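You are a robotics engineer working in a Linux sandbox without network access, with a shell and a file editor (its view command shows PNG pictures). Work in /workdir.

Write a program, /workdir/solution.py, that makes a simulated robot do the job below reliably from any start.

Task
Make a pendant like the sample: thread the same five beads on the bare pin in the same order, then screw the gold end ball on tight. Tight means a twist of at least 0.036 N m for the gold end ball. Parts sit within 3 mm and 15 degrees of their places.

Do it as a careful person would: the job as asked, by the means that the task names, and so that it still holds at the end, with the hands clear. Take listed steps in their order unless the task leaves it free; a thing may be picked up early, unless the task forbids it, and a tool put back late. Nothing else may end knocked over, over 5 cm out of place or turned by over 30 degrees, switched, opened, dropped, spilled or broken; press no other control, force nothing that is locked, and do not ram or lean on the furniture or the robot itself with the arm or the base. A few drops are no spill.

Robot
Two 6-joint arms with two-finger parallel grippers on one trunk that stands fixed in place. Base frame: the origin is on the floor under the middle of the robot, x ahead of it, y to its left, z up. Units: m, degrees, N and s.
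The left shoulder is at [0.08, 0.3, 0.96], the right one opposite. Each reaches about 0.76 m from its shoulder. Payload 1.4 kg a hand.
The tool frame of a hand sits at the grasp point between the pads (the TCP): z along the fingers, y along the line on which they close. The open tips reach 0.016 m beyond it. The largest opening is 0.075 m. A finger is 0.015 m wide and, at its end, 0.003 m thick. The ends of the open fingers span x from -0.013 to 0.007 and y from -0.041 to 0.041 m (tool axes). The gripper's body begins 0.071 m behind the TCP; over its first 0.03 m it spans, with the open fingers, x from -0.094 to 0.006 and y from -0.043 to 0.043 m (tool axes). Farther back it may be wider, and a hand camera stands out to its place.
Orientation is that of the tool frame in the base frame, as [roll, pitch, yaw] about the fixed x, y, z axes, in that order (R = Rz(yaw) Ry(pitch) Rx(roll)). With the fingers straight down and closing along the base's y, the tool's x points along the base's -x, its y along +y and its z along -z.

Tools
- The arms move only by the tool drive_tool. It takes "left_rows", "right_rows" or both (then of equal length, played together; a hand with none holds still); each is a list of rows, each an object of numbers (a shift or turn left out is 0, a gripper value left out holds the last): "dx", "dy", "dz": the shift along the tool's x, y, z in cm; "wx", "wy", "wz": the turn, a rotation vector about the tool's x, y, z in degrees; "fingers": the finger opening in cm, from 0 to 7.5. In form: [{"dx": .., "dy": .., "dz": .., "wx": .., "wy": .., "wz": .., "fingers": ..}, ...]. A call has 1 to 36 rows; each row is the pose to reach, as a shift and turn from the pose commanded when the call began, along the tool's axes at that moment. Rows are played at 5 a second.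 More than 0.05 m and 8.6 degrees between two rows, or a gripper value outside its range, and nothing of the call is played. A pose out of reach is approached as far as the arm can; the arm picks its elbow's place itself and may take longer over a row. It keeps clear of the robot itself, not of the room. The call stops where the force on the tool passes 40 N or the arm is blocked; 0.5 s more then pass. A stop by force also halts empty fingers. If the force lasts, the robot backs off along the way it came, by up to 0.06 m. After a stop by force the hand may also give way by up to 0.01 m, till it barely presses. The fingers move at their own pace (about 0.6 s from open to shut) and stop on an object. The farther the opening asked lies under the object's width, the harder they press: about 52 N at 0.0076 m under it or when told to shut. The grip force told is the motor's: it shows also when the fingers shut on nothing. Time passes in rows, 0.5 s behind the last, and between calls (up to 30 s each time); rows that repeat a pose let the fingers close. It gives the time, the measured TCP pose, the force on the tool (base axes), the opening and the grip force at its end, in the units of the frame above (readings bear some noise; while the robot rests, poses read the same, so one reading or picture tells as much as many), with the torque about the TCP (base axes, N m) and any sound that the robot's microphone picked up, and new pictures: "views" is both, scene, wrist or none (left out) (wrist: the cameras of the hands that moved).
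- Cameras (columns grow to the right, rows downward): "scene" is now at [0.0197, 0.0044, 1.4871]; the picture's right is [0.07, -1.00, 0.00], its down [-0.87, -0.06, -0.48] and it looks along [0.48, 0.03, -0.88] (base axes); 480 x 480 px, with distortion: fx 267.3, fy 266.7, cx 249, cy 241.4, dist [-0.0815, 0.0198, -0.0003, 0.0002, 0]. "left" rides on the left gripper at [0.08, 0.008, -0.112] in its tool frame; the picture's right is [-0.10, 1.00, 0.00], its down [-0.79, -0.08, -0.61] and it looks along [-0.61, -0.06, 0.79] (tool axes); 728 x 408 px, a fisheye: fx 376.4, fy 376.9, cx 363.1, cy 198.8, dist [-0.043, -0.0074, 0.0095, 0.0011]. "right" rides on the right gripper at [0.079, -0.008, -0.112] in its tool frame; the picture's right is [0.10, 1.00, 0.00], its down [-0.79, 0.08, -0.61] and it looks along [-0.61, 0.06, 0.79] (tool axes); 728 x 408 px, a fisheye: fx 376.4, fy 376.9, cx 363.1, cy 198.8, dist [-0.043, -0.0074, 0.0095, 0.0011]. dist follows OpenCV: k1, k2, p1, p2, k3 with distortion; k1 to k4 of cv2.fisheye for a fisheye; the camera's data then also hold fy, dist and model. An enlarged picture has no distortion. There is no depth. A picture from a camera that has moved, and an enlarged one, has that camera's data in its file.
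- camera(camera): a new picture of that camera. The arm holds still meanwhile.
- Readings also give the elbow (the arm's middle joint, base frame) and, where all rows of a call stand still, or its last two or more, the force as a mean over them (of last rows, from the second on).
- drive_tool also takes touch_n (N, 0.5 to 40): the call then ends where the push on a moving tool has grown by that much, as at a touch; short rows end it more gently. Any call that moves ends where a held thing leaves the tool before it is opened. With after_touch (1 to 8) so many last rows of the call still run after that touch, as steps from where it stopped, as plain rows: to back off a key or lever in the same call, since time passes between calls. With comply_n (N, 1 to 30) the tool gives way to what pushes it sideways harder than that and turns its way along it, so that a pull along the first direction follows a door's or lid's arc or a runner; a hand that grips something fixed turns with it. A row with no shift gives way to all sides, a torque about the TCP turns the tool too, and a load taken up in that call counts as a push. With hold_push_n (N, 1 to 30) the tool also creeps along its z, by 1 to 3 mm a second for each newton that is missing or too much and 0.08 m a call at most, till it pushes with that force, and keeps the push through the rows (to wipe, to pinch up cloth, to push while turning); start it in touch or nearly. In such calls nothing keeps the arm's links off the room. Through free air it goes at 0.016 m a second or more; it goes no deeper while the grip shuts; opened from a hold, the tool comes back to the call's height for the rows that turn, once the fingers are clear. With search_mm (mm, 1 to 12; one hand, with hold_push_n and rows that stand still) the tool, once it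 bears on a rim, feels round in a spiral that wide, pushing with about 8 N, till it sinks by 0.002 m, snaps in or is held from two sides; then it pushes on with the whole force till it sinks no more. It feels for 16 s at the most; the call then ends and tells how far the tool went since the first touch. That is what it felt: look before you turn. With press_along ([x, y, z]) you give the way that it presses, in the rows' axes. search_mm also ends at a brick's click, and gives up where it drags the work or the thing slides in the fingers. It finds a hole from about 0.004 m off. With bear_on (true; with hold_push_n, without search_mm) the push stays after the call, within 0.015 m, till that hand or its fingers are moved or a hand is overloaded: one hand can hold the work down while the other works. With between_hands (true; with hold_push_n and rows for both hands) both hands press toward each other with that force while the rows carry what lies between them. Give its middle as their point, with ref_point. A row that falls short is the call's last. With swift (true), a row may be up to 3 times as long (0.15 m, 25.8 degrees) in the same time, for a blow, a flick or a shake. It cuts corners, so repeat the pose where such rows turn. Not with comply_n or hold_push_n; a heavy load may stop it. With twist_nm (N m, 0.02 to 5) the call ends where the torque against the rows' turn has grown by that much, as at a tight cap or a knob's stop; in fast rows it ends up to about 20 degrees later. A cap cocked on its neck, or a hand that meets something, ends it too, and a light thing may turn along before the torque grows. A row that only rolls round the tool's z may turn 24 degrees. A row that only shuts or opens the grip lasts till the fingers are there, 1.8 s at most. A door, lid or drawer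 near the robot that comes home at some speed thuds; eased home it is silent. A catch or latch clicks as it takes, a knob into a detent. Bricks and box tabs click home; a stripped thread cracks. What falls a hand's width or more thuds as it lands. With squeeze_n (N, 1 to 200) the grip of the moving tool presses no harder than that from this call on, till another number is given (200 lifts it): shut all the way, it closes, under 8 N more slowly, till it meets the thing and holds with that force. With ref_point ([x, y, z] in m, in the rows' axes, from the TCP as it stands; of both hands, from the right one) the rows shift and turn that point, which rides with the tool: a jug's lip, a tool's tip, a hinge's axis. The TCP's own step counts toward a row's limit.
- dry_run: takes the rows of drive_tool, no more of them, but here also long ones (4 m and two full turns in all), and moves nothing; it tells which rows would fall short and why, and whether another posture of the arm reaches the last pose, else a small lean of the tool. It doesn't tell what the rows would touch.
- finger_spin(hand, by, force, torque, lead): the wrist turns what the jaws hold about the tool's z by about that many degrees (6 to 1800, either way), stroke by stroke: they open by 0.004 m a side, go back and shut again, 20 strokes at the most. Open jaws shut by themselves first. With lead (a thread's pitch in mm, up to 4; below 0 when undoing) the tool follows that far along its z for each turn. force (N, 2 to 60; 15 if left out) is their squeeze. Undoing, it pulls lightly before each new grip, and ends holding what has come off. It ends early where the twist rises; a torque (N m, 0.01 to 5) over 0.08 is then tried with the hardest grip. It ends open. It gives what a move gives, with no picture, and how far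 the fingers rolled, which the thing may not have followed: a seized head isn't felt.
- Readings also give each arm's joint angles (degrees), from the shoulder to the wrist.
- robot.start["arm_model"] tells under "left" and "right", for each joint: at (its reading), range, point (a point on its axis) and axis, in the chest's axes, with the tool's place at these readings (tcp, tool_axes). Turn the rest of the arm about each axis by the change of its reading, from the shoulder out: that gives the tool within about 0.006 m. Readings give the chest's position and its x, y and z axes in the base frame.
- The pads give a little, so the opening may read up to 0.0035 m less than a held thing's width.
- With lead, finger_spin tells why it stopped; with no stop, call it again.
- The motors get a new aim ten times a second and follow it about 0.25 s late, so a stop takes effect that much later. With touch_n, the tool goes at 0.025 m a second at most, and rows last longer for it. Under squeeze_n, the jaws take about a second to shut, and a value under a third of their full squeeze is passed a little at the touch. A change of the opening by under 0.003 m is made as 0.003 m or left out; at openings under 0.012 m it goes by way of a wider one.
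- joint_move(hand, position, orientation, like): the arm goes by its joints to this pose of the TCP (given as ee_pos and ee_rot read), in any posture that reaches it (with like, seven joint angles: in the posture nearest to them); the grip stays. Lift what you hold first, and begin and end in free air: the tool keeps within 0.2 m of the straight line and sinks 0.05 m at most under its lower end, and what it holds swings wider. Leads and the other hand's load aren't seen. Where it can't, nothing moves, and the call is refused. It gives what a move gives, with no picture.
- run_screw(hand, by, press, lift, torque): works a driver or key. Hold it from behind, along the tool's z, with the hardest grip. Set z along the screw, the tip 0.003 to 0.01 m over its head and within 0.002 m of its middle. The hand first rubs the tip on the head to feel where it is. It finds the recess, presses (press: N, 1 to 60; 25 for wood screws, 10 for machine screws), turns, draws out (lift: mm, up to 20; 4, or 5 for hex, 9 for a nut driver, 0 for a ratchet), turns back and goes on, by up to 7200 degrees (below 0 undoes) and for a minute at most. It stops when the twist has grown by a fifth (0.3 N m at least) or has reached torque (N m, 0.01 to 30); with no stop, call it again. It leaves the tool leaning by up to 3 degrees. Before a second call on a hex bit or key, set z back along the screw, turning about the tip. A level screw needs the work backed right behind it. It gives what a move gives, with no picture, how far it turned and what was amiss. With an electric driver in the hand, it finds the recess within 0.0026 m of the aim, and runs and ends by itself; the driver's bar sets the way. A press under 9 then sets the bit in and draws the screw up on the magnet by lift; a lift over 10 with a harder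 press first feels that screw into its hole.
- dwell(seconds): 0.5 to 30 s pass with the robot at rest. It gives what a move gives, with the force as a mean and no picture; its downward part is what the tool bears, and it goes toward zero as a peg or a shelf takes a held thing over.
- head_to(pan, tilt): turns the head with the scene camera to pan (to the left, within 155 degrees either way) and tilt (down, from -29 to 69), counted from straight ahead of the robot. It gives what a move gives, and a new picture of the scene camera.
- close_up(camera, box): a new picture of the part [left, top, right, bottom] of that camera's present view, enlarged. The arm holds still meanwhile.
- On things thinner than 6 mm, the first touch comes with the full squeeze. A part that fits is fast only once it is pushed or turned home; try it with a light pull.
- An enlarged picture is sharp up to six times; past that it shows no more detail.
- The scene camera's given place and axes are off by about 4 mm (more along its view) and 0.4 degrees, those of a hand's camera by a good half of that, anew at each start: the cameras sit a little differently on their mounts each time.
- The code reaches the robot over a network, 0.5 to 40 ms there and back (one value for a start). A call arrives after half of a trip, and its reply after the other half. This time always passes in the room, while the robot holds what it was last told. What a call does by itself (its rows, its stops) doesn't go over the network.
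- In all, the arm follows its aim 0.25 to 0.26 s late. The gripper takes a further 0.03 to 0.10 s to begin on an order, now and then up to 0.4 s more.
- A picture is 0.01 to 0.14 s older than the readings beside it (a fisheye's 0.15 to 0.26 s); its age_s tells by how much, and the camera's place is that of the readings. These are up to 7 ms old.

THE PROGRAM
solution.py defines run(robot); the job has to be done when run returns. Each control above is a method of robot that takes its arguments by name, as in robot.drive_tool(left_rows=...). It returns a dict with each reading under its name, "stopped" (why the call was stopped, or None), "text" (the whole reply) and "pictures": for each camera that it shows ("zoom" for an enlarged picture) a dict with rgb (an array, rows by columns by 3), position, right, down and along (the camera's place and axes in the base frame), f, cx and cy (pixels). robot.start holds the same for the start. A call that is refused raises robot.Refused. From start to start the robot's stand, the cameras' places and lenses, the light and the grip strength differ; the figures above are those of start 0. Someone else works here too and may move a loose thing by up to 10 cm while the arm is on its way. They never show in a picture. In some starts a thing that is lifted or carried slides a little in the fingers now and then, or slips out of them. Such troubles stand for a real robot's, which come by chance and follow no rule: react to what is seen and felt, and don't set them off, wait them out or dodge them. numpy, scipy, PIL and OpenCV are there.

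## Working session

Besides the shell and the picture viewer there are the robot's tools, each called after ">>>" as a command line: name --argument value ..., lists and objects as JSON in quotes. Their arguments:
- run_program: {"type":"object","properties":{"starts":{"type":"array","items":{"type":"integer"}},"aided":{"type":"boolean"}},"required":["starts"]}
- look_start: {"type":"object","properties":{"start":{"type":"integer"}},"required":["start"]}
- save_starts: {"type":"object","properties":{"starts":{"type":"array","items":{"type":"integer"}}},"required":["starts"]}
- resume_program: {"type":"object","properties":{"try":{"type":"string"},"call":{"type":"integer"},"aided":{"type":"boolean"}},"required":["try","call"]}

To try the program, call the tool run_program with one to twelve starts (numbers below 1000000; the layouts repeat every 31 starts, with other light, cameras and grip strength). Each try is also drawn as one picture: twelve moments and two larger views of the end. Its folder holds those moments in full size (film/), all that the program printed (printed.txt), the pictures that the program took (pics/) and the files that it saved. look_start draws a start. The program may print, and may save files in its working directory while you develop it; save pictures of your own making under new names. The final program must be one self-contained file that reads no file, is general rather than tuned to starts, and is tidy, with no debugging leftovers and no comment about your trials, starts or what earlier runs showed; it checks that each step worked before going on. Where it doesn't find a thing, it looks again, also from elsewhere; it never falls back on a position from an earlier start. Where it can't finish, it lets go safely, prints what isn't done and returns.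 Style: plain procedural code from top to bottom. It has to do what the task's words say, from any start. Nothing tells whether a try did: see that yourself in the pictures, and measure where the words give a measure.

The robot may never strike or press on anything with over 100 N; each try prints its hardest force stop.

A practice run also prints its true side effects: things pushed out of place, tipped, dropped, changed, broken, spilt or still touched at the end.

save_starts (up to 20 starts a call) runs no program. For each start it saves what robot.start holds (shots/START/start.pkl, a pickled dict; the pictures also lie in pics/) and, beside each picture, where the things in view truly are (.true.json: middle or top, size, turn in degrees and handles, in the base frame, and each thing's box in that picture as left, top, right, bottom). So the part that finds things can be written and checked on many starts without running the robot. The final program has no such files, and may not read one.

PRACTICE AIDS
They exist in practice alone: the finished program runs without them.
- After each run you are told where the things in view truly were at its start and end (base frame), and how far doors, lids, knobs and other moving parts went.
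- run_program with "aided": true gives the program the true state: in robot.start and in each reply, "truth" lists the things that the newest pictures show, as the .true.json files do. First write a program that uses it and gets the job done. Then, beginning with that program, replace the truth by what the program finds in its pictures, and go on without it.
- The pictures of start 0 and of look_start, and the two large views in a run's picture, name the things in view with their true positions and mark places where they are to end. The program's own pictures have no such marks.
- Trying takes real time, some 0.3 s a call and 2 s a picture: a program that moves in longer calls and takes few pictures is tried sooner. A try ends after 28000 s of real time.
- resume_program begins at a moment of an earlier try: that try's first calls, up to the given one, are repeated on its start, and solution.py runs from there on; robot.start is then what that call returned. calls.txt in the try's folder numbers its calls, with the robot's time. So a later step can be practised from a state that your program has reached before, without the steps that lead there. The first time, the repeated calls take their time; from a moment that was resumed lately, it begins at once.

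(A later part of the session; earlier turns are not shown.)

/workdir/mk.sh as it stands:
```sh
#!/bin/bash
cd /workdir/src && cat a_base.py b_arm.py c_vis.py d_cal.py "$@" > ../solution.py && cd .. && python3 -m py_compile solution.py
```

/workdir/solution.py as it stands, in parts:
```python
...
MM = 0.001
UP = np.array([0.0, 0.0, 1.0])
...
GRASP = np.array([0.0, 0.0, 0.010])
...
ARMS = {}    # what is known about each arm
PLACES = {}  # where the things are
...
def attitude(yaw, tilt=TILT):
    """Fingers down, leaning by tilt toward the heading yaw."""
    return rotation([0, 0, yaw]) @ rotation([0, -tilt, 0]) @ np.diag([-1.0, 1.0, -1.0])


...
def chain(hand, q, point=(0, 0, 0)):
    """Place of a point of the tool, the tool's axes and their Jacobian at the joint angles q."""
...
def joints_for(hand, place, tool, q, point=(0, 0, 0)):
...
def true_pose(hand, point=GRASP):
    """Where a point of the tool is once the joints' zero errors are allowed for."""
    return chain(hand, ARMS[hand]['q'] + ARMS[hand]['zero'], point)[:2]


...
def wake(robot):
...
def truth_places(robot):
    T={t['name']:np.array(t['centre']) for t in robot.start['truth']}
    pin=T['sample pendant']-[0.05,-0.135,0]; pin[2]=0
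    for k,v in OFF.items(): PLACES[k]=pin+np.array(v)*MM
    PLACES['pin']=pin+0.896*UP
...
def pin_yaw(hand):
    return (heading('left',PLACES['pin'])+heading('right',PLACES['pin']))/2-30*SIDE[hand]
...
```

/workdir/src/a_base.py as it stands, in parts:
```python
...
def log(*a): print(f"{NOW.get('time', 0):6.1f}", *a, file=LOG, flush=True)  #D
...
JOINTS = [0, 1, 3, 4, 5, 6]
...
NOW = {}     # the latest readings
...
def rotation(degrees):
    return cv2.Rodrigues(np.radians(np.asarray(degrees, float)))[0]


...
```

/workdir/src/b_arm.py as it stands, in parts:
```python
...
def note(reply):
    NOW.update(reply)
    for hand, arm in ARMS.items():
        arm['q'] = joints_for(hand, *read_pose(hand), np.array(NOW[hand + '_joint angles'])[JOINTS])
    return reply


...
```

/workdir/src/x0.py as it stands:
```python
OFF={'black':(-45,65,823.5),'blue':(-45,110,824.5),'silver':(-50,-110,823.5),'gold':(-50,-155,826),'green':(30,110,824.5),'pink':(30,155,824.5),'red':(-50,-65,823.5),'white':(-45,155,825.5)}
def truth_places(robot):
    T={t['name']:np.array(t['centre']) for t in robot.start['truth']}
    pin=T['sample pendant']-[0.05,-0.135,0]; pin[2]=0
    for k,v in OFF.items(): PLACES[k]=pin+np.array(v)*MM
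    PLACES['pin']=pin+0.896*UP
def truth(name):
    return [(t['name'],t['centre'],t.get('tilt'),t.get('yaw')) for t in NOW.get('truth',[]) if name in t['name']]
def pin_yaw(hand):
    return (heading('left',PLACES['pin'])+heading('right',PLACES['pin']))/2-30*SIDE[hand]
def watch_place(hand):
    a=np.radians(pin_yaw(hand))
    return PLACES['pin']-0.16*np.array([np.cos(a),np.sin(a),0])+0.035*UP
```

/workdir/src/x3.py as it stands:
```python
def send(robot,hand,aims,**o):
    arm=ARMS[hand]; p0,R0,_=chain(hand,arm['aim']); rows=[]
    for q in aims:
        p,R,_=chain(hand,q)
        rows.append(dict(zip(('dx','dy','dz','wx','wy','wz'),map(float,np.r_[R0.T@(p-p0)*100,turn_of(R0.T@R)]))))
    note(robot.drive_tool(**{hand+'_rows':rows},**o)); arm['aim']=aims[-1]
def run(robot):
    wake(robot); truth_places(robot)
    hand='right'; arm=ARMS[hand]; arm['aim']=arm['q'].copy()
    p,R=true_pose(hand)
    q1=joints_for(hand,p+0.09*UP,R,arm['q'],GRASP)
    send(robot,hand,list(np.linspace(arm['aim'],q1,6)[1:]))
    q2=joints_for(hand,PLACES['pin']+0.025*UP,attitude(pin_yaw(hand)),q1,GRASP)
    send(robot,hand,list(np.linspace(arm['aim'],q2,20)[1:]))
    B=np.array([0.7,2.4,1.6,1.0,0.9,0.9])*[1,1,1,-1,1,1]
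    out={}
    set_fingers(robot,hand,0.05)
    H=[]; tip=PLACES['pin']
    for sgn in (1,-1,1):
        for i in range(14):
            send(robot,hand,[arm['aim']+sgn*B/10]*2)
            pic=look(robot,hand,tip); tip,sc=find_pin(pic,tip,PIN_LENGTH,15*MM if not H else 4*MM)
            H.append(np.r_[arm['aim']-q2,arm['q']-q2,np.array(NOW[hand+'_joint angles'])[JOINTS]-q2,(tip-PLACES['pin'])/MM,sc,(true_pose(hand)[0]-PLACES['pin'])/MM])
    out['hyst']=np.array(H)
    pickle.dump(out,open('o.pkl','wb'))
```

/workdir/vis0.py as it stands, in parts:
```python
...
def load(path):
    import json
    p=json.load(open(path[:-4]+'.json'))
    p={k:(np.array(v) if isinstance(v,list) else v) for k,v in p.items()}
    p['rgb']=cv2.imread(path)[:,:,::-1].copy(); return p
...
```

```bash
cd /workdir && python3 - <<'E'
import pickle,numpy as np,cv2
np.set_printoptions(linewidth=200,suppress=True,precision=2)
H=pickle.load(open(f'runs/013_start7/o.pkl','rb'))['hyst']
for h in H[8:36]: print(h[[1,2,3]],h[[7,8,9]],h[12:18],h[18:22],h[22:])
E
```

```text
[ 2.16  1.44 -0.9 ] [ 0.92  1.96 -1.26] [ 0.31  0.89  1.97 -1.2   0.26  0.58] [-10.34  -4.72 -17.39   0.35] [-4.92  0.13  6.65]
[ 2.4  1.6 -1. ] [ 1.49  2.   -1.06] [ 0.51  1.39  2.07 -1.1   0.36  0.68] [-10.24  -5.08 -17.54   0.35] [-6.91  0.25  0.78]
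[ 2.64  1.76 -1.1 ] [ 1.52  2.41 -1.5 ] [ 0.51  1.49  2.47 -1.5   0.36  0.58] [-11.46  -6.06 -20.07   0.35] [-6.92  0.16 -1.22]
[ 2.88  1.92 -1.2 ] [ 1.88  2.33 -1.35] [ 0.81  1.79  2.47 -1.4   1.06  0.88] [-11.7   -6.09 -20.43   0.34] [-8.22  0.85 -4.36]
[ 3.12  2.08 -1.3 ] [ 2.31  2.55 -1.39] [ 0.81  2.19  2.67 -1.4   0.96  0.88] [-12.2   -6.62 -21.62   0.33] [-9.4   0.21 -9.52]
[ 3.36  2.24 -1.4 ] [ 2.28  2.64 -1.55] [ 0.81  2.29  2.67 -1.5   0.96  0.88] [-12.46  -6.5  -21.9    0.33] [-9.28  0.51 -9.51]
[ 3.12  2.08 -1.3 ] [ 2.29  2.62 -1.54] [ 0.81  2.29  2.67 -1.5   0.96  0.88] [-12.25  -6.45 -21.54   0.33] [-9.28  0.61 -9.51]
[ 2.88  1.92 -1.2 ] [ 2.24  2.85 -1.83] [ 0.81  2.29  2.77 -1.7   0.96  0.88] [-12.17  -6.82 -21.75   0.33] [ -8.97   0.42 -10.  ]
[ 2.64  1.76 -1.1 ] [ 2.33  2.31 -1.18] [ 0.81  2.29  2.47 -1.3   0.96  0.88] [-10.47  -6.53 -18.98   0.34] [-9.2   0.21 -8.62]
[ 2.4  1.6 -1. ] [ 2.27  2.04 -1.45] [ 0.71  2.29  2.07 -1.4   0.96  0.88] [-10.93  -7.21 -20.21   0.33] [-6.62  0.76 -5.96]
[ 2.16  1.44 -0.9 ] [ 2.26  1.99 -1.09] [ 0.71  2.29  1.87 -1.    0.96  0.88] [-10.09  -6.63 -18.51   0.35] [-7.56 -0.06 -6.19]
[ 1.92  1.28 -0.8 ] [ 2.33  1.45 -0.72] [ 0.61  2.29  1.57 -0.8   0.96  0.88] [ -9.43  -7.11 -17.94   0.36] [-6.55 -0.07 -4.18]
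[ 1.68  1.12 -0.7 ] [ 2.28  0.77 -0.39] [ 0.61  2.19  0.87 -0.5   0.86  0.88] [-10.06  -6.26 -18.14   0.34] [-5.19  1.06 -0.14]
[ 1.44  0.96 -0.6 ] [ 2.24  0.86 -0.24] [ 0.61  2.19  0.77 -0.2   0.86  0.88] [ -8.51  -6.81 -16.43   0.36] [-5.62 -0.05 -0.56]
[ 1.2  0.8 -0.5] [ 2.05  0.98 -0.7 ] [ 0.51  2.09  0.97 -0.6   0.56  0.68] [ -7.47  -6.73 -14.9    0.37] [-4.49  1.04  1.18]
[ 0.96  0.64 -0.4 ] [ 2.07  0.48 -0.11] [ 0.51  2.09  0.47 -0.1   0.56  0.58] [ -7.31  -6.64 -14.59   0.37] [-4.5   0.73  3.08]
[ 0.72  0.48 -0.3 ] [1.81 0.02 0.19] [0.31 1.69 0.17 0.1  0.46 0.28] [ -7.03  -6.12 -13.81   0.37] [-2.75 -0.14  7.71]
[ 0.48  0.32 -0.2 ] [ 1.38  0.25 -0.  ] [0.31 1.39 0.17 0.   0.46 0.38] [ -6.56  -5.15 -12.43   0.37] [-2.8   0.4  10.65]
[ 0.24  0.16 -0.1 ] [ 1.46 -0.03  0.39] [ 0.21  1.49 -0.13  0.4   0.36  0.38] [ -7.88  -6.55 -15.23   0.35] [-2.73 -0.62 10.93]
[0. 0. 0.] [ 0.89 -0.02  0.15] [ 0.21  0.89  0.07  0.1   0.26 -0.02] [ -6.52  -5.78 -12.99   0.36] [-1.33 -0.15 16.61]
[ 0.24  0.16 -0.1 ] [0.88 0.02 0.12] [ 0.21  0.89  0.07  0.1   0.36 -0.02] [ -6.92  -5.74 -13.46   0.36] [-1.43 -0.05 16.51]
[ 0.48  0.32 -0.2 ] [ 0.81  0.72 -0.41] [ 0.21  0.79  0.67 -0.4   0.36  0.08] [ -7.5   -5.92 -14.33   0.36] [-2.24 -0.25 13.8 ]
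[ 0.72  0.48 -0.3 ] [ 0.82  0.59 -0.2 ] [ 0.21  0.79  0.57 -0.2   0.16  0.08] [ -7.07  -5.48 -13.43   0.37] [-2.67 -0.13 14.09]
[ 0.96  0.64 -0.4 ] [ 0.81  0.87 -0.56] [ 0.31  0.89  0.77 -0.4   0.36  0.28] [ -8.48  -4.58 -14.55   0.36] [-2.95  0.75 13.1 ]
[ 1.2  0.8 -0.5] [ 0.89  1.07 -0.73] [ 0.31  0.79  1.17 -0.8   0.36  0.28] [ -8.79  -5.19 -15.43   0.35] [-3.26  0.84 11.49]
[ 1.44  0.96 -0.6 ] [ 0.96  1.38 -0.51] [ 0.41  0.89  1.47 -0.6   0.46  0.38] [ -9.28  -5.13 -16.03   0.36] [-5.23 -0.41  8.53]
[ 1.68  1.12 -0.7 ] [ 0.91  1.48 -0.76] [ 0.41  0.89  1.57 -0.8   0.46  0.38] [ -9.58  -4.79 -16.15   0.36] [-5.    0.39  8.75]
[ 1.92  1.28 -0.8 ] [ 1.01  1.6  -1.07] [ 0.51  0.99  1.67 -1.1   0.66  0.48] [ -9.76  -4.79 -16.38   0.35] [-4.48  0.79  7.66]
```

```bash
cd /tmp && cat > /tmp/q.py <<'E'
import pickle,numpy as np,os,itertools
src=open('/workdir/solution.py').read(); exec(src)
for s in (5,1,7):
    st=pickle.load(open(f'/workdir/shots/{s}/start.pkl','rb'))
    import json
    class R: start=st
    T=json.load(open(f'/workdir/shots/{s}/pics/000_scene.true.json'))['things']; st['truth']=T
    wake(R); truth_places(R); hand='right'; arm=ARMS[hand]
    p,Rr=true_pose(hand); q1=joints_for(hand,p+0.09*UP,Rr,arm['q'],GRASP)
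    q2=joints_for(hand,PLACES['pin']+0.05*UP,attitude(pin_yaw(hand)),q1,GRASP)
    H=pickle.load(open(f'/workdir/runs/012_start{s}/o.pkl','rb'))['hyst']
    aim=H[:,:6]+q2; got=H[:,6:]+q2
    P=np.array([chain(hand,q)[0] for q in aim]); Ji=np.linalg.inv(chain(hand,q2)[2])[:,:3]
    y=(got-aim)[:,3]; y=np.diff(y)
    best=[]
    for g in (0.0005,0.001,0.002):
        b=[]
        for o in itertools.product(np.arange(10)/10,repeat=3):
            o=np.array(o)*g; e=(np.round((P+o)/g)*g-P-o)@Ji[3]; e=np.diff(e)
            b.append((np.std(y-e),np.corrcoef(y,e)[0,1],*o/MM))
        print(s,g,'sd',y.std().round(3),np.array(min(b)))
E
python3 /tmp/q.py
```

```text
5 0.0005 sd 0.212 [0.2  0.4  0.15 0.3  0.  ]
5 0.001 sd 0.212 [0.22 0.12 0.1  0.9  0.6 ]
5 0.002 sd 0.212 [0.24 0.24 0.6  1.4  1.2 ]
1 0.0005 sd 0.227 [0.21 0.43 0.25 0.1  0.2 ]
1 0.001 sd 0.227 [0.2  0.51 0.6  0.9  0.2 ]
1 0.002 sd 0.227 [0.21 0.47 0.   1.2  1.  ]
7 0.0005 sd 0.311 [0.29 0.48 0.3  0.3  0.  ]
7 0.001 sd 0.311 [0.3  0.27 0.6  0.7  0.  ]
7 0.002 sd 0.311 [0.37 0.13 0.4  1.   0.2 ]
```

```bash
cd /workdir && python3 - <<'E'
import pickle,numpy as np
np.set_printoptions(linewidth=200,suppress=True,precision=2)
for f in ('012_start5','012_start1','012_start7','013_start7'):
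    H=pickle.load(open(f'runs/{f}/o.pkl','rb'))['hyst']
    e=H[:,6:12]-H[:,:6]
    print(f)
    for j in (3,):
        print(e[:13,j]); print(e[14:27,j][::-1]); print(e[28:41,j])
E
```

```text
012_start5
[ 0.11  0.07 -0.05 -0.13  0.19 -0.06  0.09  0.27  0.22  0.1   0.03  0.42  0.02]
[ 0.14 -0.13 -0.19 -0.29  0.11 -0.06 -0.15 -0.1  -0.15  0.23  0.08 -0.08  0.22]
[ 0.14 -0.01  0.07 -0.14 -0.29  0.03 -0.11  0.15  0.06  0.07 -0.09  0.39  0.24]
012_start1
[-0.14 -0.24 -0.02 -0.08  0.04 -0.01  0.17 -0.14 -0.15 -0.08 -0.05  0.01  0.17]
[ 0.33  0.29 -0.06  0.35  0.45 -0.04  0.42  0.13  0.23  0.03  0.15  0.1  -0.01]
[ 0.28 -0.09 -0.25 -0.02  0.11  0.32  0.03 -0.26 -0.03 -0.23  0.    0.12 -0.27]
012_start7
[-0.22  0.33  0.27 -0.18 -0.05 -0.63 -0.16  0.1   0.14 -0.15  0.1   0.62  0.15]
[ 0.05  0.37  0.16  0.23  0.17  0.12  0.13 -0.08  0.33 -0.02  0.23  0.35  0.39]
[ 0.19 -0.31 -0.41 -0.06 -0.23  0.14 -0.06 -0.07 -0.27 -0.08 -0.09  0.25  0.2 ]
013_start7
[-0.32 -0.17 -0.26 -0.67 -0.24 -0.32 -0.27 -0.08 -0.36 -0.06 -0.4  -0.15 -0.09]
[ 0.49  0.2   0.49  0.29 -0.2   0.36  0.31  0.08 -0.19 -0.45 -0.08 -0.63 -0.24]
[ 0.22 -0.21  0.1  -0.16 -0.23  0.09 -0.06 -0.27 -0.22 -0.61 -0.3  -0.34 -0.19]
```

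```bash
cd /workdir/src && python3 - <<'E'
s=open('x2.py').read()
s=s[:s.index("    B=np")]+'''    def show(t): log(t,np.array(NOW['right_joint angles'])[JOINTS],(np.array(NOW['right_ee_pos'])-P0)/MM,NOW['right_ee_rot'])
    P0=np.array(NOW['right_ee_pos']); show('at')
    for i in range(8):
        note(robot.drive_tool(right_rows=[{'dx':0.0}]*2)); show('zero')
    for i in range(4):
        note(robot.drive_tool(right_rows=[{'dx':0.0}]*10)); show('zero10')
    for i in range(30):
        send(robot,hand,[arm['aim']+[0,0,0,0.06,0,0]]*2); show('wp')
    for i in range(16):
        send(robot,hand,[arm['aim']-[0,0,0,0.1,0,0]]*8); show('wp8')
'''
open('x3.py','w').write(s)
E
cd .. && ./mk.sh x0.py x3.py
```

```text
(no output)
```

>>> run_program --starts '[7]' --aided true

```text
start 7: the program ran to its end; ended at 87 s after 60 calls; force stops 0; side effects: none; picture: runs/014_start7/film.png
truly, at the start (base frame, m): green glass bead middle [0.555, 0.11, 0.824], turned -90.0 degrees; fluted silver bead middle [0.475, -0.11, 0.823], turned -90.0 degrees; white pearl bead middle [0.48, 0.155, 0.825], turned -90.0 degrees; pink glass bead middle [0.555, 0.155, 0.824], turned -90.0 degrees; black glass bead middle [0.48, 0.065, 0.823], turned -90.0 degrees; gold end ball middle [0.475, -0.155, 0.826], turned -90.0 degrees; blue glass bead middle [0.48, 0.11, 0.824], turned -90.0 degrees; sample pendant middle [0.575, -0.135, 0.861], turned -90.0 degrees; red glass bead middle [0.475, -0.065, 0.823], turned -90.0 degrees; packing drawer middle [0.603, 0.25, 0.699], slid to 0.0 (shut 0.0, open 0.28); bare pendant pin middle [0.525, 0.0, 0.857], turned -90.0 degrees; bead board middle [0.525, 0.0, 0.816], turned -90.0 degrees; terminal enter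 key middle [0.701, -0.174, 0.827], slid to -0.0 (shut 0.0, open 0.002); terminal zero key middle [0.701, -0.15, 0.827], slid to -0.0 (shut 0.0, open 0.002); terminal clear key middle [0.701, -0.126, 0.827], slid to -0.0 (shut 0.0, open 0.002); terminal eight key middle [0.722, -0.15, 0.827], slid to -0.0 (shut 0.0, open 0.002)
truly, at the end (base frame, m): green glass bead middle [0.555, 0.11, 0.824], turned -90.0 degrees; fluted silver bead middle [0.475, -0.11, 0.823], turned -90.0 degrees; white pearl bead middle [0.48, 0.155, 0.825], turned -90.0 degrees; pink glass bead middle [0.555, 0.155, 0.824], turned -90.0 degrees; black glass bead middle [0.48, 0.065, 0.823], turned -90.0 degrees; gold end ball middle [0.475, -0.155, 0.826], turned -90.0 degrees; bare pendant pin middle [0.525, 0.0, 0.857], turned -90.0 degrees; bead board middle [0.525, 0.0, 0.816], turned -90.0 degrees; red glass bead middle [0.475, -0.065, 0.823], turned -90.0 degrees; sample pendant middle [0.575, -0.135, 0.861], turned -90.0 degrees; blue glass bead middle [0.48, 0.11, 0.824], turned -90.0 degrees; terminal clear key middle [0.701, -0.126, 0.827], slid to -0.0 (shut 0.0, open 0.002); pink gift card middle [0.73, -0.035, 0.8], turned -2.0 degrees; terminal zero key middle [0.701, -0.15, 0.827], slid to -0.0 (shut 0.0, open 0.002); terminal seven key middle [0.722, -0.126, 0.827], slid to -0.0 (shut 0.0, open 0.002); terminal enter key middle [0.701, -0.174, 0.827], slid to -0.0 (shut 0.0, open 0.002)
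truly, parts that move: packing drawer slides from 0 (shut) to 280 (open) mm: 0 at the start, 0 to 0 on the way, 0 at the end; terminal enter key slides from 0 (shut) to 2 (open) mm: -0 at the start, -0 to -0 on the way, -0 at the end; terminal zero key slides from 0 (shut) to 2 (open) mm: -0 at the start, -0 to -0 on the way, -0 at the end; terminal clear key slides from 0 (shut) to 2 (open) mm: -0 at the start, -0 to -0 on the way, -0 at the end; terminal eight key slides from 0 (shut) to 2 (open) mm: -0 at the start, -0 to -0 on the way, -0 at the end; terminal seven key slides from 0 (shut) to 2 (open) mm: -0 at the start, -0 to -0 on the way, -0 at the end
```

```bash
cd /workdir && sed 's/  */ /g' runs/014_start7/dbg.txt | cut -d' ' -f3-
```

```text
at [33.1 40.4 59.2 45.8 91.7 2.5] [0. 0. 0.] [179.9, 34.6, -150.0]
zero [33.1 40.4 59.2 45.8 91.7 2.5] [0. 0. 0.3] [179.9, 34.7, -149.9]
zero [33.1 40.4 59.1 45.8 91.7 2.5] [0.1 0.1 0.3] [179.9, 34.7, -149.9]
zero [33.1 40.4 59.1 45.8 91.7 2.5] [0.1 0.1 0.3] [179.9, 34.7, -149.9]
zero [33.1 40.4 59.1 45.8 91.7 2.5] [0.1 0.1 0.3] [179.9, 34.7, -149.9]
zero [33.1 40.4 59.1 45.8 91.7 2.5] [0.2 0.2 0.3] [179.9, 34.7, -149.9]
zero [33.1 40.4 59.1 45.8 91.7 2.5] [0.2 0.2 0.4] [179.9, 34.7, -149.9]
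zero [33.1 40.4 59.1 45.8 91.7 2.5] [0.2 0.2 0.4] [179.9, 34.7, -149.9]
zero [33.1 40.4 59.1 45.8 91.7 2.5] [0.2 0.3 0.4] [179.9, 34.7, -149.9]
zero10 [33.1 40.4 59.1 45.8 91.7 2.5] [0.3 0.4 0.4] [179.9, 34.7, -149.9]
zero10 [33.1 40.4 59. 45.8 91.7 2.5] [0.4 0.4 0.5] [179.9, 34.8, -149.9]
zero10 [33.2 40.5 59. 45.8 91.7 2.5] [0.5 0.5 0.5] [179.9, 34.8, -150.0]
zero10 [33.2 40.5 59. 45.8 91.7 2.6] [0.7 0.7 0.5] [179.9, 34.8, -150.0]
wp [33.2 40.5 59. 45.8 91.7 2.6] [0.7 0.7 0.5] [179.9, 34.8, -150.0]
wp [33.2 40.5 59. 45.8 91.7 2.6] [0.8 0.7 0.5] [179.9, 34.8, -150.0]
wp [33.2 40.5 59. 45.8 91.7 2.6] [0.8 0.7 0.5] [179.9, 34.8, -150.0]
wp [33.1 40.4 59. 45.6 91.7 2.6] [1.5 0.5 1.2] [179.9, 35.0, -150.0]
wp [33.2 40.5 59. 45.5 91.7 2.6] [1.4 1.1 0.8] [179.9, 35.0, -150.0]
wp [33.2 40.5 59. 45.5 91.7 2.6] [1.5 1. 0.7] [179.9, 35.0, -150.0]
wp [33.1 40.5 59. 45.5 91.7 2.6] [1.9 0.3 0.9] [179.9, 35.0, -150.1]
wp [33. 40.8 58.4 46. 91.6 2.5] [2.2 0.3 1. ] [179.9, 34.8, -150.1]
wp [33.1 40.8 58.4 45.8 91.7 2.5] [2.5 1.5 1.3] [179.9, 35.0, -150.0]
wp [33.1 40.8 58.4 45.8 91.7 2.5] [2.5 1.5 1.2] [179.9, 35.0, -150.0]
wp [33.1 40.8 58.5 45.8 91.7 2.5] [2.2 1.4 0.8] [179.9, 35.0, -150.0]
wp [33.1 40.8 58.5 46. 91.7 2.5] [1.4 0.8 0.4] [179.9, 34.7, -149.9]
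wp [33.1 40.8 58.5 46.1 91.7 2.5] [1.4 0.9 0.2] [179.9, 34.7, -149.9]
wp [33.1 40.8 58.5 46.1 91.7 2.5] [1.4 0.9 0.2] [179.9, 34.7, -149.9]
wp [33.2 40.8 58.8 45.9 91.7 2.5] [ 0.8 1. -0.8] [-180.0, 34.6, -149.9]
wp [33.2 40.8 58.8 45.9 91.7 2.5] [ 0.8 1. -0.9] [-180.0, 34.6, -149.9]
wp [33.2 40.8 58.8 45.9 91.7 2.5] [ 0.8 1. -1. ] [-180.0, 34.6, -149.9]
wp [33.2 40.8 59. 45.8 91.7 2.5] [ 0.2 0.7 -2.5] [-180.0, 34.4, -149.9]
wp [33.2 40.8 59.1 45.8 91.7 2.5] [ 0.2 0.7 -2.6] [-180.0, 34.4, -149.9]
wp [33.1 40.8 59. 45.9 91.6 2.5] [ 0.3 0.4 -2.7] [179.8, 34.4, -150.0]
wp [33.2 40.8 59. 46.1 91.7 2.5] [-0.5 0.1 -3.1] [-180.0, 34.1, -149.9]
wp [33.2 40.8 59. 46.1 91.7 2.5] [-0.6 0.1 -3.1] [-180.0, 34.1, -149.9]
wp [33.2 40.8 59. 46.1 91.7 2.5] [-0.6 0.1 -3.2] [-180.0, 34.1, -149.9]
wp [33.2 40.8 59. 46.1 91.7 2.5] [-0.6 0.1 -3.2] [-180.0, 34.1, -149.9]
wp [33.1 40.8 59.2 46. 91.7 2.5] [-0.8 -0.2 -4.1] [-180.0, 34.0, -149.9]
wp [33.1 40.8 59.2 46. 91.7 2.5] [-0.8 -0.2 -4.1] [-180.0, 34.0, -149.9]
wp [33.1 40.8 59.2 46. 91.7 2.5] [-0.8 -0.3 -4.1] [-180.0, 34.0, -149.9]
wp [33.1 40.8 59.2 46. 91.7 2.5] [-0.8 -0.3 -4.2] [-180.0, 34.0, -149.9]
wp [33.2 40.8 59.2 46.4 91.7 2.5] [-2.2 -0.9 -5. ] [-180.0, 33.6, -149.8]
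wp [33.2 40.8 59.2 46.4 91.7 2.5] [-2.2 -0.9 -5. ] [-180.0, 33.6, -149.8]
wp8 [33.2 40.8 59.2 46.4 91.7 2.5] [-2.2 -0.9 -5.1] [-180.0, 33.6, -149.8]
wp8 [33.2 40.8 59.1 46.5 91.7 2.5] [-2.4 -0.7 -5. ] [-180.0, 33.6, -149.8]
wp8 [33.2 40.8 59.2 46.4 91.7 2.5] [-2. -0.7 -4.9] [180.0, 33.7, -149.9]
wp8 [33.2 40.8 59.1 46.4 91.7 2.5] [-1.8 -0.7 -4.9] [180.0, 33.7, -149.9]
wp8 [33.2 40.9 59.1 46.4 91.7 2.5] [-1.7 -0.7 -4.9] [180.0, 33.7, -149.9]
wp8 [33.2 40.9 59.1 46.4 91.7 2.5] [-1.6 -0.7 -4.5] [180.0, 33.7, -149.9]
wp8 [33.2 40.9 59.1 46.4 91.7 2.5] [-1.6 -0.7 -4.5] [180.0, 33.7, -149.9]
wp8 [33.1 40.9 58.8 46.3 91.7 2.5] [-0.3 -0.1 -2.8] [179.9, 34.1, -149.9]
wp8 [33.1 40.9 58.8 46.2 91.7 2.5] [-0.1 0.2 -2.8] [179.9, 34.1, -149.9]
wp8 [33.1 40.9 58.8 46.2 91.7 2.5] [-0.1 0.2 -2.8] [179.9, 34.1, -149.9]
wp8 [33.1 40.9 58.8 46.2 91.7 2.5] [-0.1 0.2 -2.9] [179.9, 34.1, -149.9]
wp8 [33.1 40.9 58.8 46.2 91.7 2.5] [-0.1 0.2 -3. ] [179.9, 34.1, -149.9]
wp8 [33.2 40.9 58.9 45.6 91.7 2.5] [ 1.2 1.9 -2.8] [-180.0, 34.6, -149.9]
wp8 [33.1 40.9 59. 45.4 91.7 2.5] [ 2.1 1.4 -2.7] [179.9, 34.7, -150.0]
wp8 [33.1 40.9 59. 45.4 91.7 2.5] [ 2. 1.3 -2.8] [179.9, 34.7, -150.0]
wp8 [33.2 41. 58.9 45.5 91.7 2.5] [ 2.1 1.5 -2.8] [179.9, 34.7, -149.9]
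```

```bash
cd /workdir/src && python3 - <<'E'
s=open('x2.py').read()
s=s[:s.index("    B=np")]+'''    def show(t): log(t,np.array(NOW['right_joint angles'])[JOINTS]-q2,(np.array(NOW['right_ee_pos'])-P0)/MM,NOW['stopped'] or '')
    P0=np.array(NOW['right_ee_pos']); q2=q2.round(1); show('at')
    def jm(q):
        p,R,_=chain(hand,q); like=np.zeros(7); like[JOINTS]=q
        note(robot.joint_move(hand=hand,position=p.tolist(),orientation=Rotation.from_matrix(R).as_euler('xyz',degrees=True).tolist(),like=like.tolist())); arm['aim']=q
    jm(q2); show('jm'); log(NOW['text'][:200].replace('\\n','|'))
    for j,d in((3,0.1),(3,-0.1),(1,0.25)):
        for i in range(12):
            jm(arm['aim']+np.eye(6)[j]*d); show(f'{j}:{(arm["aim"]-q2)[j]:.2f}')
'''
open('x3.py','w').write(s)
E
cd .. && ./mk.sh x0.py x3.py
```

```text
(no output)
```

>>> run_program --starts '[7]' --aided true

```text
start 7: the program ran to its end; ended at 34 s after 39 calls; force stops 0; side effects: none; picture: runs/015_start7/film.png
truly, at the start (base frame, m): green glass bead middle [0.555, 0.11, 0.824], turned -90.0 degrees; fluted silver bead middle [0.475, -0.11, 0.823], turned -90.0 degrees; white pearl bead middle [0.48, 0.155, 0.825], turned -90.0 degrees; pink glass bead middle [0.555, 0.155, 0.824], turned -90.0 degrees; black glass bead middle [0.48, 0.065, 0.823], turned -90.0 degrees; gold end ball middle [0.475, -0.155, 0.826], turned -90.0 degrees; blue glass bead middle [0.48, 0.11, 0.824], turned -90.0 degrees; sample pendant middle [0.575, -0.135, 0.861], turned -90.0 degrees; red glass bead middle [0.475, -0.065, 0.823], turned -90.0 degrees; packing drawer middle [0.603, 0.25, 0.699], slid to 0.0 (shut 0.0, open 0.28); bare pendant pin middle [0.525, 0.0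, 0.857], turned -90.0 degrees; bead board middle [0.525, 0.0, 0.816], turned -90.0 degrees; terminal enter key middle [0.701, -0.174, 0.827], slid to -0.0 (shut 0.0, open 0.002); terminal zero key middle [0.701, -0.15, 0.827], slid to -0.0 (shut 0.0, open 0.002); terminal clear key middle [0.701, -0.126, 0.827], slid to -0.0 (shut 0.0, open 0.002); terminal eight key middle [0.722, -0.15, 0.827], slid to -0.0 (shut 0.0, open 0.002)
truly, at the end (base frame, m): green glass bead middle [0.555, 0.11, 0.824], turned -90.0 degrees; fluted silver bead middle [0.475, -0.11, 0.823], turned -90.0 degrees; white pearl bead middle [0.48, 0.155, 0.825], turned -90.0 degrees; pink glass bead middle [0.555, 0.155, 0.824], turned -90.0 degrees; black glass bead middle [0.48, 0.065, 0.823], turned -90.0 degrees; gold end ball middle [0.475, -0.155, 0.826], turned -90.0 degrees; bare pendant pin middle [0.525, 0.0, 0.857], turned -90.0 degrees; bead board middle [0.525, 0.0, 0.816], turned -90.0 degrees; red glass bead middle [0.475, -0.065, 0.823], turned -90.0 degrees; blue glass bead middle [0.48, 0.11, 0.824], turned -90.0 degrees; sample pendant middle [0.575, -0.135, 0.861], turned -90.0 degrees; terminal clear key middle [0.701, -0.126, 0.827], slid to -0.0 (shut 0.0, open 0.002); pink gift card middle [0.73, -0.035, 0.8], turned -2.0 degrees; terminal zero key middle [0.701, -0.15, 0.827], slid to -0.0 (shut 0.0, open 0.002); terminal seven key middle [0.722, -0.126, 0.827], slid to -0.0 (shut 0.0, open 0.002); guarantee card middle [0.75, 0.048, 0.8], turned -90.0 degrees
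truly, parts that move: packing drawer slides from 0 (shut) to 280 (open) mm: 0 at the start, 0 to 0 on the way, 0 at the end; terminal enter key slides from 0 (shut) to 2 (open) mm: -0 at the start, -0 to -0 on the way, -0 at the end; terminal zero key slides from 0 (shut) to 2 (open) mm: -0 at the start, -0 to -0 on the way, -0 at the end; terminal clear key slides from 0 (shut) to 2 (open) mm: -0 at the start, -0 to -0 on the way, -0 at the end; terminal eight key slides from 0 (shut) to 2 (open) mm: -0 at the start, -0 to -0 on the way, -0 at the end; terminal seven key slides from 0 (shut) to 2 (open) mm: -0 at the start, -0 to -0 on the way, -0 at the end
```

```bash
cd /workdir && sed 's/  */ /g' runs/015_start7/dbg.txt
```

```text
 5.9 at [ 0. -1.2 1.1 0. -0.2 -0.1] [0. 0. 0.] 
 6.7 jm [ 0. -1. 0.9 0. -0.2 -0.2] [ 0.6 0.2 -0.7] 
 6.7 time: 6.7|left_ee_pos: [0.3957, 0.2998, 0.887]|left_ee_rot: [179.5, -0.3, 179.5]|left_wrist_force: [-0.9, 0.6, 0.8]|left_moment: [-0.04, 0.01, 0.0]|left_opening: 0.075|left_finger_force: 0.0|left_join
 7.5 3:0.10 [ 0. -1. 1. 0. -0.2 -0.2] [ 0.6 0.4 -0.5] 
 8.2 3:0.20 [-0.1 -1. 1. -0.1 -0.2 -0.2] [ 1.2 0.1 -0.6] 
 8.9 3:0.30 [ 0. -1. 1. -0.1 -0.2 -0.2] [ 1. 0.5 -0.4] 
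 9.7 3:0.40 [ 0. -0.5 0. 0.7 -0.2 -0.2] [ 1.1 0.8 -0.8] 
 10.4 3:0.50 [-0.1 -0.5 0. 0.7 -0.2 -0.2] [ 1.3 0.5 -0.7] 
 11.2 3:0.60 [-0.1 -0.5 0.1 0.7 -0.2 -0.2] [ 1.2 0.5 -0.7] 
 11.9 3:0.70 [-0.1 -0.5 0.1 0.7 -0.2 -0.2] [ 1.2 0.5 -0.8] 
 12.7 3:0.80 [-0.1 -0.5 0.1 0.7 -0.2 -0.2] [ 1.2 0.5 -0.8] 
 13.4 3:0.90 [ 0. -0.5 0.2 1. -0.1 0. ] [ 0.1 -0.4 -1.9] 
 14.2 3:1.00 [ 0. -0.5 0.2 1. -0.1 0. ] [ 0. -0.3 -2.1] 
 14.9 3:1.10 [ 0. -0.5 0.2 1. -0.1 0. ] [ 0. -0.3 -2.1] 
 15.7 3:1.20 [-0.1 -0.4 0.1 1.2 -0.1 -0.1] [-0.2 -1.7 -2.7] 
 16.4 3:1.10 [ 0. -0.4 0.1 1.2 -0.1 -0.1] [-0.6 -0.9 -2.6] 
 17.2 3:1.00 [-0.1 -0.5 0.2 0.9 -0.1 -0.1] [ 0.1 -0.4 -2.3] 
 18.0 3:0.90 [-0.1 -0.5 0.2 0.9 -0.1 -0.1] [ 0.1 -0.4 -2.3] 
 18.7 3:0.80 [-0.1 -0.4 0.1 1. -0.1 -0.1] [ 0.3 -0.3 -2.3] 
 19.5 3:0.70 [-0.1 -0.4 0.1 1. -0.1 -0.1] [ 0.4 -0.3 -2.1] 
 20.2 3:0.60 [-0.1 -0.4 0.1 0.8 -0.1 -0.1] [ 0.9 -0.1 -1.8] 
 21.0 3:0.50 [-0.1 -0.4 0.1 0.8 -0.1 -0.1] [ 0.9 0. -1.9] 
 21.7 3:0.40 [-0.1 -0.4 0.1 0.7 -0.1 -0.1] [ 1.4 -0.1 -1.7] 
 22.5 3:0.30 [-0.1 -0.4 0.1 0.7 -0.1 0. ] [ 1.3 0.1 -1.7] 
 23.2 3:0.20 [-0.1 -0.4 0. 0.7 -0.1 0. ] [ 1.4 0.2 -1.7] 
 24.0 3:0.10 [-0.1 -0.2 -0.5 0.6 -0.1 -0.1] [3.5 1.6 0.3] 
 24.7 3:0.00 [-0.1 -0.2 -0.1 0.2 -0.1 0. ] [ 3.4 1.7 -1.5] 
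 25.5 1:0.25 [ 0. -0.2 0.5 -0.3 -0.1 0. ] [ 2.9 1.5 -4.8] 
 26.2 1:0.50 [ 0. -0.2 0.9 -0.6 -0.1 0. ] [ 3.1 1.8 -6.7] 
 27.0 1:0.75 [-0.1 0.2 0.5 -0.3 -0.1 -0.1] [ 3.4 1.4 -7.8] 
 27.7 1:1.00 [ 0. 0.4 0. 0.3 -0.1 0. ] [ 2.6 1.3 -8.1] 
 28.5 1:1.25 [ 0. 0.4 0.2 -0.2 -0.1 0. ] [ 3.3 2. -8.2] 
 29.2 1:1.50 [-0.1 1. -0.2 0.3 -0.1 0. ] [ 3.4 1.8 -12. ] 
 30.0 1:1.75 [ 0. 1. -0.2 0.3 -0.1 0. ] [ 3.2 2.1 -12.5] 
 30.7 1:2.00 [ 0. 1. 0.4 -0.2 -0.1 0. ] [ 2.6 1.7 -15.3] 
 31.5 1:2.25 [ 0. 1.1 0.6 -0.4 -0.1 0. ] [ 2.8 1.9 -16.3] 
 32.2 1:2.50 [-0.1 1.8 0.1 0. -0.1 -0.1] [ 2.9 1.2 -21.1] 
 33.0 1:2.75 [ 0. 1.8 0.2 -0.1 -0.1 0. ] [ 3. 2. -21.1] 
 33.8 1:3.00 [ 0. 2.1 0.1 -0.1 -0.1 -0.1] [ 3. 1.5 -24.4] 
```

```bash
cd /workdir/src && python3 - <<'E'
s=open('x2.py').read()
s=s[:s.index("    B=np")]+'''    B=np.array([0.7,2.4,1.6,1.0,0.9,0.9])
    send(robot,hand,[q2-B*s for s in 0.7*np.linspace(1,0,32)*np.array([1,1,-1,-1]*8)])
    p0,R0,J=chain(hand,q2); out=[]
    def go(dp,dw,tag):
        send(robot,hand,[joints_for(hand,p0+np.array(dp)*MM,rotation(R0@np.array(dw,float))@R0,q2)]*2)
        r=note(robot.dwell(seconds=4))
        F=np.r_[np.array(r['right_mean force']),np.radians(r['right_moment'])]
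        tau=np.degrees(J.T@F)
        q=np.array(NOW['right_joint angles'])[JOINTS]
        out.append((tag,arm['aim']-q2,q-q2,tau,r['right_mean force'],r['right_moment']))
        log(tag,(arm['aim']-q2)[1:4],(q-q2)[1:4],tau[1:4],r['right_mean force'])
    for a in list(np.arange(0,8)*0.1)+list(np.arange(6,-8,-1)*0.1): go([0,0,0],[0,a,0],f'w{a:.1f}')
    for a in list(np.arange(0,10)*0.2)+list(np.arange(8,-4,-1)*0.2): go([a,0,0],[0,0,0],f'x{a:.1f}')
    pickle.dump(out,open('o.pkl','wb'))
'''
open('x3.py','w').write(s)
E
cd .. && ./mk.sh x0.py x3.py
```

```text
(no output)
```

>>> run_program --starts '[7]' --aided true

```text
start 7: the program ran to its end; ended at 255 s after 91 calls; force stops 0; side effects: none; picture: runs/016_start7/film.png
truly, at the start (base frame, m): green glass bead middle [0.555, 0.11, 0.824], turned -90.0 degrees; fluted silver bead middle [0.475, -0.11, 0.823], turned -90.0 degrees; white pearl bead middle [0.48, 0.155, 0.825], turned -90.0 degrees; pink glass bead middle [0.555, 0.155, 0.824], turned -90.0 degrees; black glass bead middle [0.48, 0.065, 0.823], turned -90.0 degrees; gold end ball middle [0.475, -0.155, 0.826], turned -90.0 degrees; blue glass bead middle [0.48, 0.11, 0.824], turned -90.0 degrees; sample pendant middle [0.575, -0.135, 0.861], turned -90.0 degrees; red glass bead middle [0.475, -0.065, 0.823], turned -90.0 degrees; packing drawer middle [0.603, 0.25, 0.699], slid to 0.0 (shut 0.0, open 0.28); bare pendant pin middle [0.525, 0.0, 0.857], turned -90.0 degrees; bead board middle [0.525, 0.0, 0.816], turned -90.0 degrees; terminal enter key middle [0.701, -0.174, 0.827], slid to -0.0 (shut 0.0, open 0.002); terminal zero key middle [0.701, -0.15, 0.827], slid to -0.0 (shut 0.0, open 0.002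); terminal clear key middle [0.701, -0.126, 0.827], slid to -0.0 (shut 0.0, open 0.002); terminal eight key middle [0.722, -0.15, 0.827], slid to -0.0 (shut 0.0, open 0.002)
truly, at the end (base frame, m): green glass bead middle [0.555, 0.11, 0.824], turned -90.0 degrees; fluted silver bead middle [0.475, -0.11, 0.823], turned -90.0 degrees; white pearl bead middle [0.48, 0.155, 0.825], turned -90.0 degrees; pink glass bead middle [0.555, 0.155, 0.824], turned -90.0 degrees; black glass bead middle [0.48, 0.065, 0.823], turned -90.0 degrees; gold end ball middle [0.475, -0.155, 0.826], turned -90.0 degrees; bare pendant pin middle [0.525, 0.0, 0.857], turned -90.0 degrees; bead board middle [0.525, 0.0, 0.816], turned -90.0 degrees; red glass bead middle [0.475, -0.065, 0.823], turned -90.0 degrees; sample pendant middle [0.575, -0.135, 0.861], turned -90.0 degrees; blue glass bead middle [0.48, 0.11, 0.824], turned -90.0 degrees; terminal clear key middle [0.701, -0.126, 0.827], slid to -0.0 (shut 0.0, open 0.002); pink gift card middle [0.73, -0.035, 0.8], turned -2.0 degrees; terminal zero key middle [0.701, -0.15, 0.827], slid to -0.0 (shut 0.0, open 0.002); terminal seven key middle [0.722, -0.126, 0.827], slid to -0.0 (shut 0.0, open 0.002); terminal enter key middle [0.701, -0.174, 0.827], slid to -0.0 (shut 0.0, open 0.002)
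truly, parts that move: packing drawer slides from 0 (shut) to 280 (open) mm: 0 at the start, 0 to 0 on the way, 0 at the end; terminal enter key slides from 0 (shut) to 2 (open) mm: -0 at the start, -0 to -0 on the way, -0 at the end; terminal zero key slides from 0 (shut) to 2 (open) mm: -0 at the start, -0 to -0 on the way, -0 at the end; terminal clear key slides from 0 (shut) to 2 (open) mm: -0 at the start, -0 to -0 on the way, -0 at the end; terminal eight key slides from 0 (shut) to 2 (open) mm: -0 at the start, -0 to -0 on the way, -0 at the end; terminal seven key slides from 0 (shut) to 2 (open) mm: -0 at the start, -0 to -0 on the way, -0 at the end
```

```bash
cd /workdir && sed 's/  */ /g' runs/016_start7/dbg.txt | cut -d' ' -f3-
```

```text
w0.0 [ 0. -0. 0.] [-0.26 0.01 0.21] [-0.24 -0.3 -0.19] [0.65, 0.3, 0.49]
w0.1 [ 0.12 -0.25 0.23] [-0.26 0.01 0.21] [-0.02 0.01 0.02] [-0.07, -0.05, 0.06]
w0.2 [ 0.25 -0.5 0.45] [-0.26 0.01 0.21] [-0.06 -0.03 0.01] [-0.05, -0.05, 0.14]
w0.3 [ 0.37 -0.75 0.68] [-0.26 0.01 0.21] [0.03 0.05 0.06] [-0.12, -0.02, 0.03]
w0.4 [ 0.5 -1.01 0.91] [-0.26 0.01 0.21] [-0.07 -0.01 0.03] [-0.13, -0.13, 0.15]
w0.5 [ 0.63 -1.26 1.14] [-0.26 0.01 0.21] [-0.03 0.01 0.03] [-0.05, -0.16, 0.06]
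w0.6 [ 0.75 -1.52 1.37] [ 0.14 -1.09 1.31] [0.48 0.99 0.83] [-2.82, -1.73, -0.85]
w0.7 [ 0.88 -1.78 1.6 ] [ 0.14 -1.19 1.31] [0.48 0.92 0.74] [-2.55, -1.7, -0.94]
w0.6 [ 0.75 -1.52 1.37] [ 0.14 -1.19 1.41] [0.42 0.84 0.68] [-2.36, -1.64, -0.85]
w0.5 [ 0.63 -1.26 1.14] [ 0.24 -1.29 1.41] [0.37 0.75 0.63] [-2.17, -1.38, -0.69]
w0.4 [ 0.5 -1.01 0.91] [ 0.14 -0.79 0.81] [-0.37 -0.54 -0.38] [1.36, 0.79, 0.76]
w0.3 [ 0.37 -0.75 0.68] [ 0.14 -0.69 0.81] [-0.42 -0.5 -0.33] [0.95, 0.6, 0.77]
w0.2 [ 0.25 -0.5 0.45] [ 0.14 -0.69 0.81] [-0.33 -0.45 -0.32] [0.86, 0.74, 0.59]
w0.1 [ 0.12 -0.25 0.23] [ 0.14 -0.69 0.81] [0.24 0.39 0.31] [-0.95, -0.54, -0.4]
w0.0 [ 0. -0. 0.] [ 0.14 -0.69 0.81] [-0.06 -0.07 -0.04] [0.21, 0.0, 0.12]
w-0.1 [-0.12 0.25 -0.23] [ 0.04 0.41 -0.19] [-0.28 -0.65 -0.54] [2.05, 1.28, 0.6]
w-0.2 [-0.25 0.5 -0.45] [ 0.04 0.41 -0.19] [-0.33 -0.67 -0.56] [1.93, 1.16, 0.6]
w-0.3 [-0.37 0.74 -0.68] [ 0.04 0.41 -0.19] [-0.03 -0.21 -0.2 ] [0.82, 0.56, 0.1]
w-0.4 [-0.49 0.99 -0.9 ] [ 0.04 0.61 -0.49] [-0.05 -0.29 -0.28] [1.12, 0.73, 0.14]
w-0.5 [-0.61 1.23 -1.12] [-0.06 0.71 -0.49] [-0.38 -0.77 -0.65] [2.19, 1.42, 0.7]
w-0.6 [-0.73 1.47 -1.35] [-0.06 0.71 -0.59] [-0.3 -0.7 -0.6] [2.04, 1.56, 0.6]
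w-0.7 [-0.85 1.72 -1.57] [-0.26 1.51 -1.49] [-0.27 -0.83 -0.76] [2.75, 1.81, 0.52]
x0.0 [ 0. -0. 0.] [-0.16 0.71 -0.39] [0.48 0.65 0.47] [-1.3, -0.92, -0.83]
x0.2 [ 0.05 -0.09 0.04] [-0.16 0.61 -0.39] [0.37 0.57 0.44] [-1.31, -0.85, -0.64]
x0.4 [ 0.1 -0.17 0.07] [-0.16 0.61 -0.39] [0.29 0.4 0.27] [-0.85, -0.62, -0.57]
x0.6 [ 0.16 -0.26 0.11] [-0.16 0.61 -0.39] [0.29 0.4 0.28] [-0.82, -0.63, -0.55]
x0.8 [ 0.21 -0.35 0.14] [-0.16 0.51 -0.39] [0.22 0.31 0.22] [-0.72, -0.41, -0.41]
x1.0 [ 0.26 -0.44 0.18] [-0.26 0.51 -0.39] [0.21 0.29 0.2 ] [-0.64, -0.39, -0.4]
x1.2 [ 0.31 -0.53 0.21] [-0.26 0.51 -0.39] [0.22 0.31 0.21] [-0.65, -0.52, -0.45]
x1.4 [ 0.36 -0.62 0.25] [-0.26 0.51 -0.39] [0.15 0.21 0.14] [-0.53, -0.3, -0.34]
x1.6 [ 0.42 -0.7 0.29] [-0.26 0.51 -0.39] [0.08 0.16 0.11] [-0.53, -0.28, -0.23]
x1.8 [ 0.47 -0.79 0.32] [-0.26 0.51 -0.39] [-0.2 -0.31 -0.22] [0.76, 0.51, 0.43]
x1.6 [ 0.42 -0.7 0.29] [-0.26 0.51 -0.39] [-0.15 -0.27 -0.22] [0.69, 0.53, 0.27]
x1.4 [ 0.36 -0.62 0.25] [-0.26 0.51 -0.39] [-0.11 -0.24 -0.19] [0.68, 0.47, 0.22]
x1.2 [ 0.31 -0.53 0.21] [-0.16 0.31 -0.29] [0.61 0.95 0.71] [-2.38, -1.44, -1.17]
x1.0 [ 0.26 -0.44 0.18] [-0.16 0.41 -0.29] [0.17 0.23 0.17] [-0.41, -0.4, -0.28]
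x0.8 [ 0.21 -0.35 0.14] [-0.16 0.31 -0.29] [0.02 0.11 0.09] [-0.46, -0.35, -0.13]
x0.6 [ 0.16 -0.26 0.11] [-0.16 0.31 -0.29] [0.03 0.09 0.07] [-0.35, -0.23, -0.14]
x0.4 [ 0.1 -0.17 0.07] [-0.16 0.31 -0.29] [-0.05 0.04 0.06] [-0.38, -0.16, 0.06]
x0.2 [ 0.05 -0.09 0.04] [-0.16 0.31 -0.29] [0.08 0.13 0.09] [-0.34, -0.27, -0.19]
x0.0 [ 0. -0. 0.] [-0.16 0.31 -0.29] [0.03 0.06 0.05] [-0.21, -0.17, -0.09]
x-0.2 [-0.05 0.09 -0.04] [-0.26 0.41 -0.29] [-0.25 -0.43 -0.32] [1.15, 0.76, 0.53]
x-0.4 [-0.1 0.17 -0.07] [-0.26 0.41 -0.29] [-0.26 -0.41 -0.3 ] [0.98, 0.68, 0.51]
x-0.6 [-0.15 0.26 -0.11] [-0.26 0.41 -0.29] [-0.07 -0.17 -0.15] [0.59, 0.17, 0.1]
```

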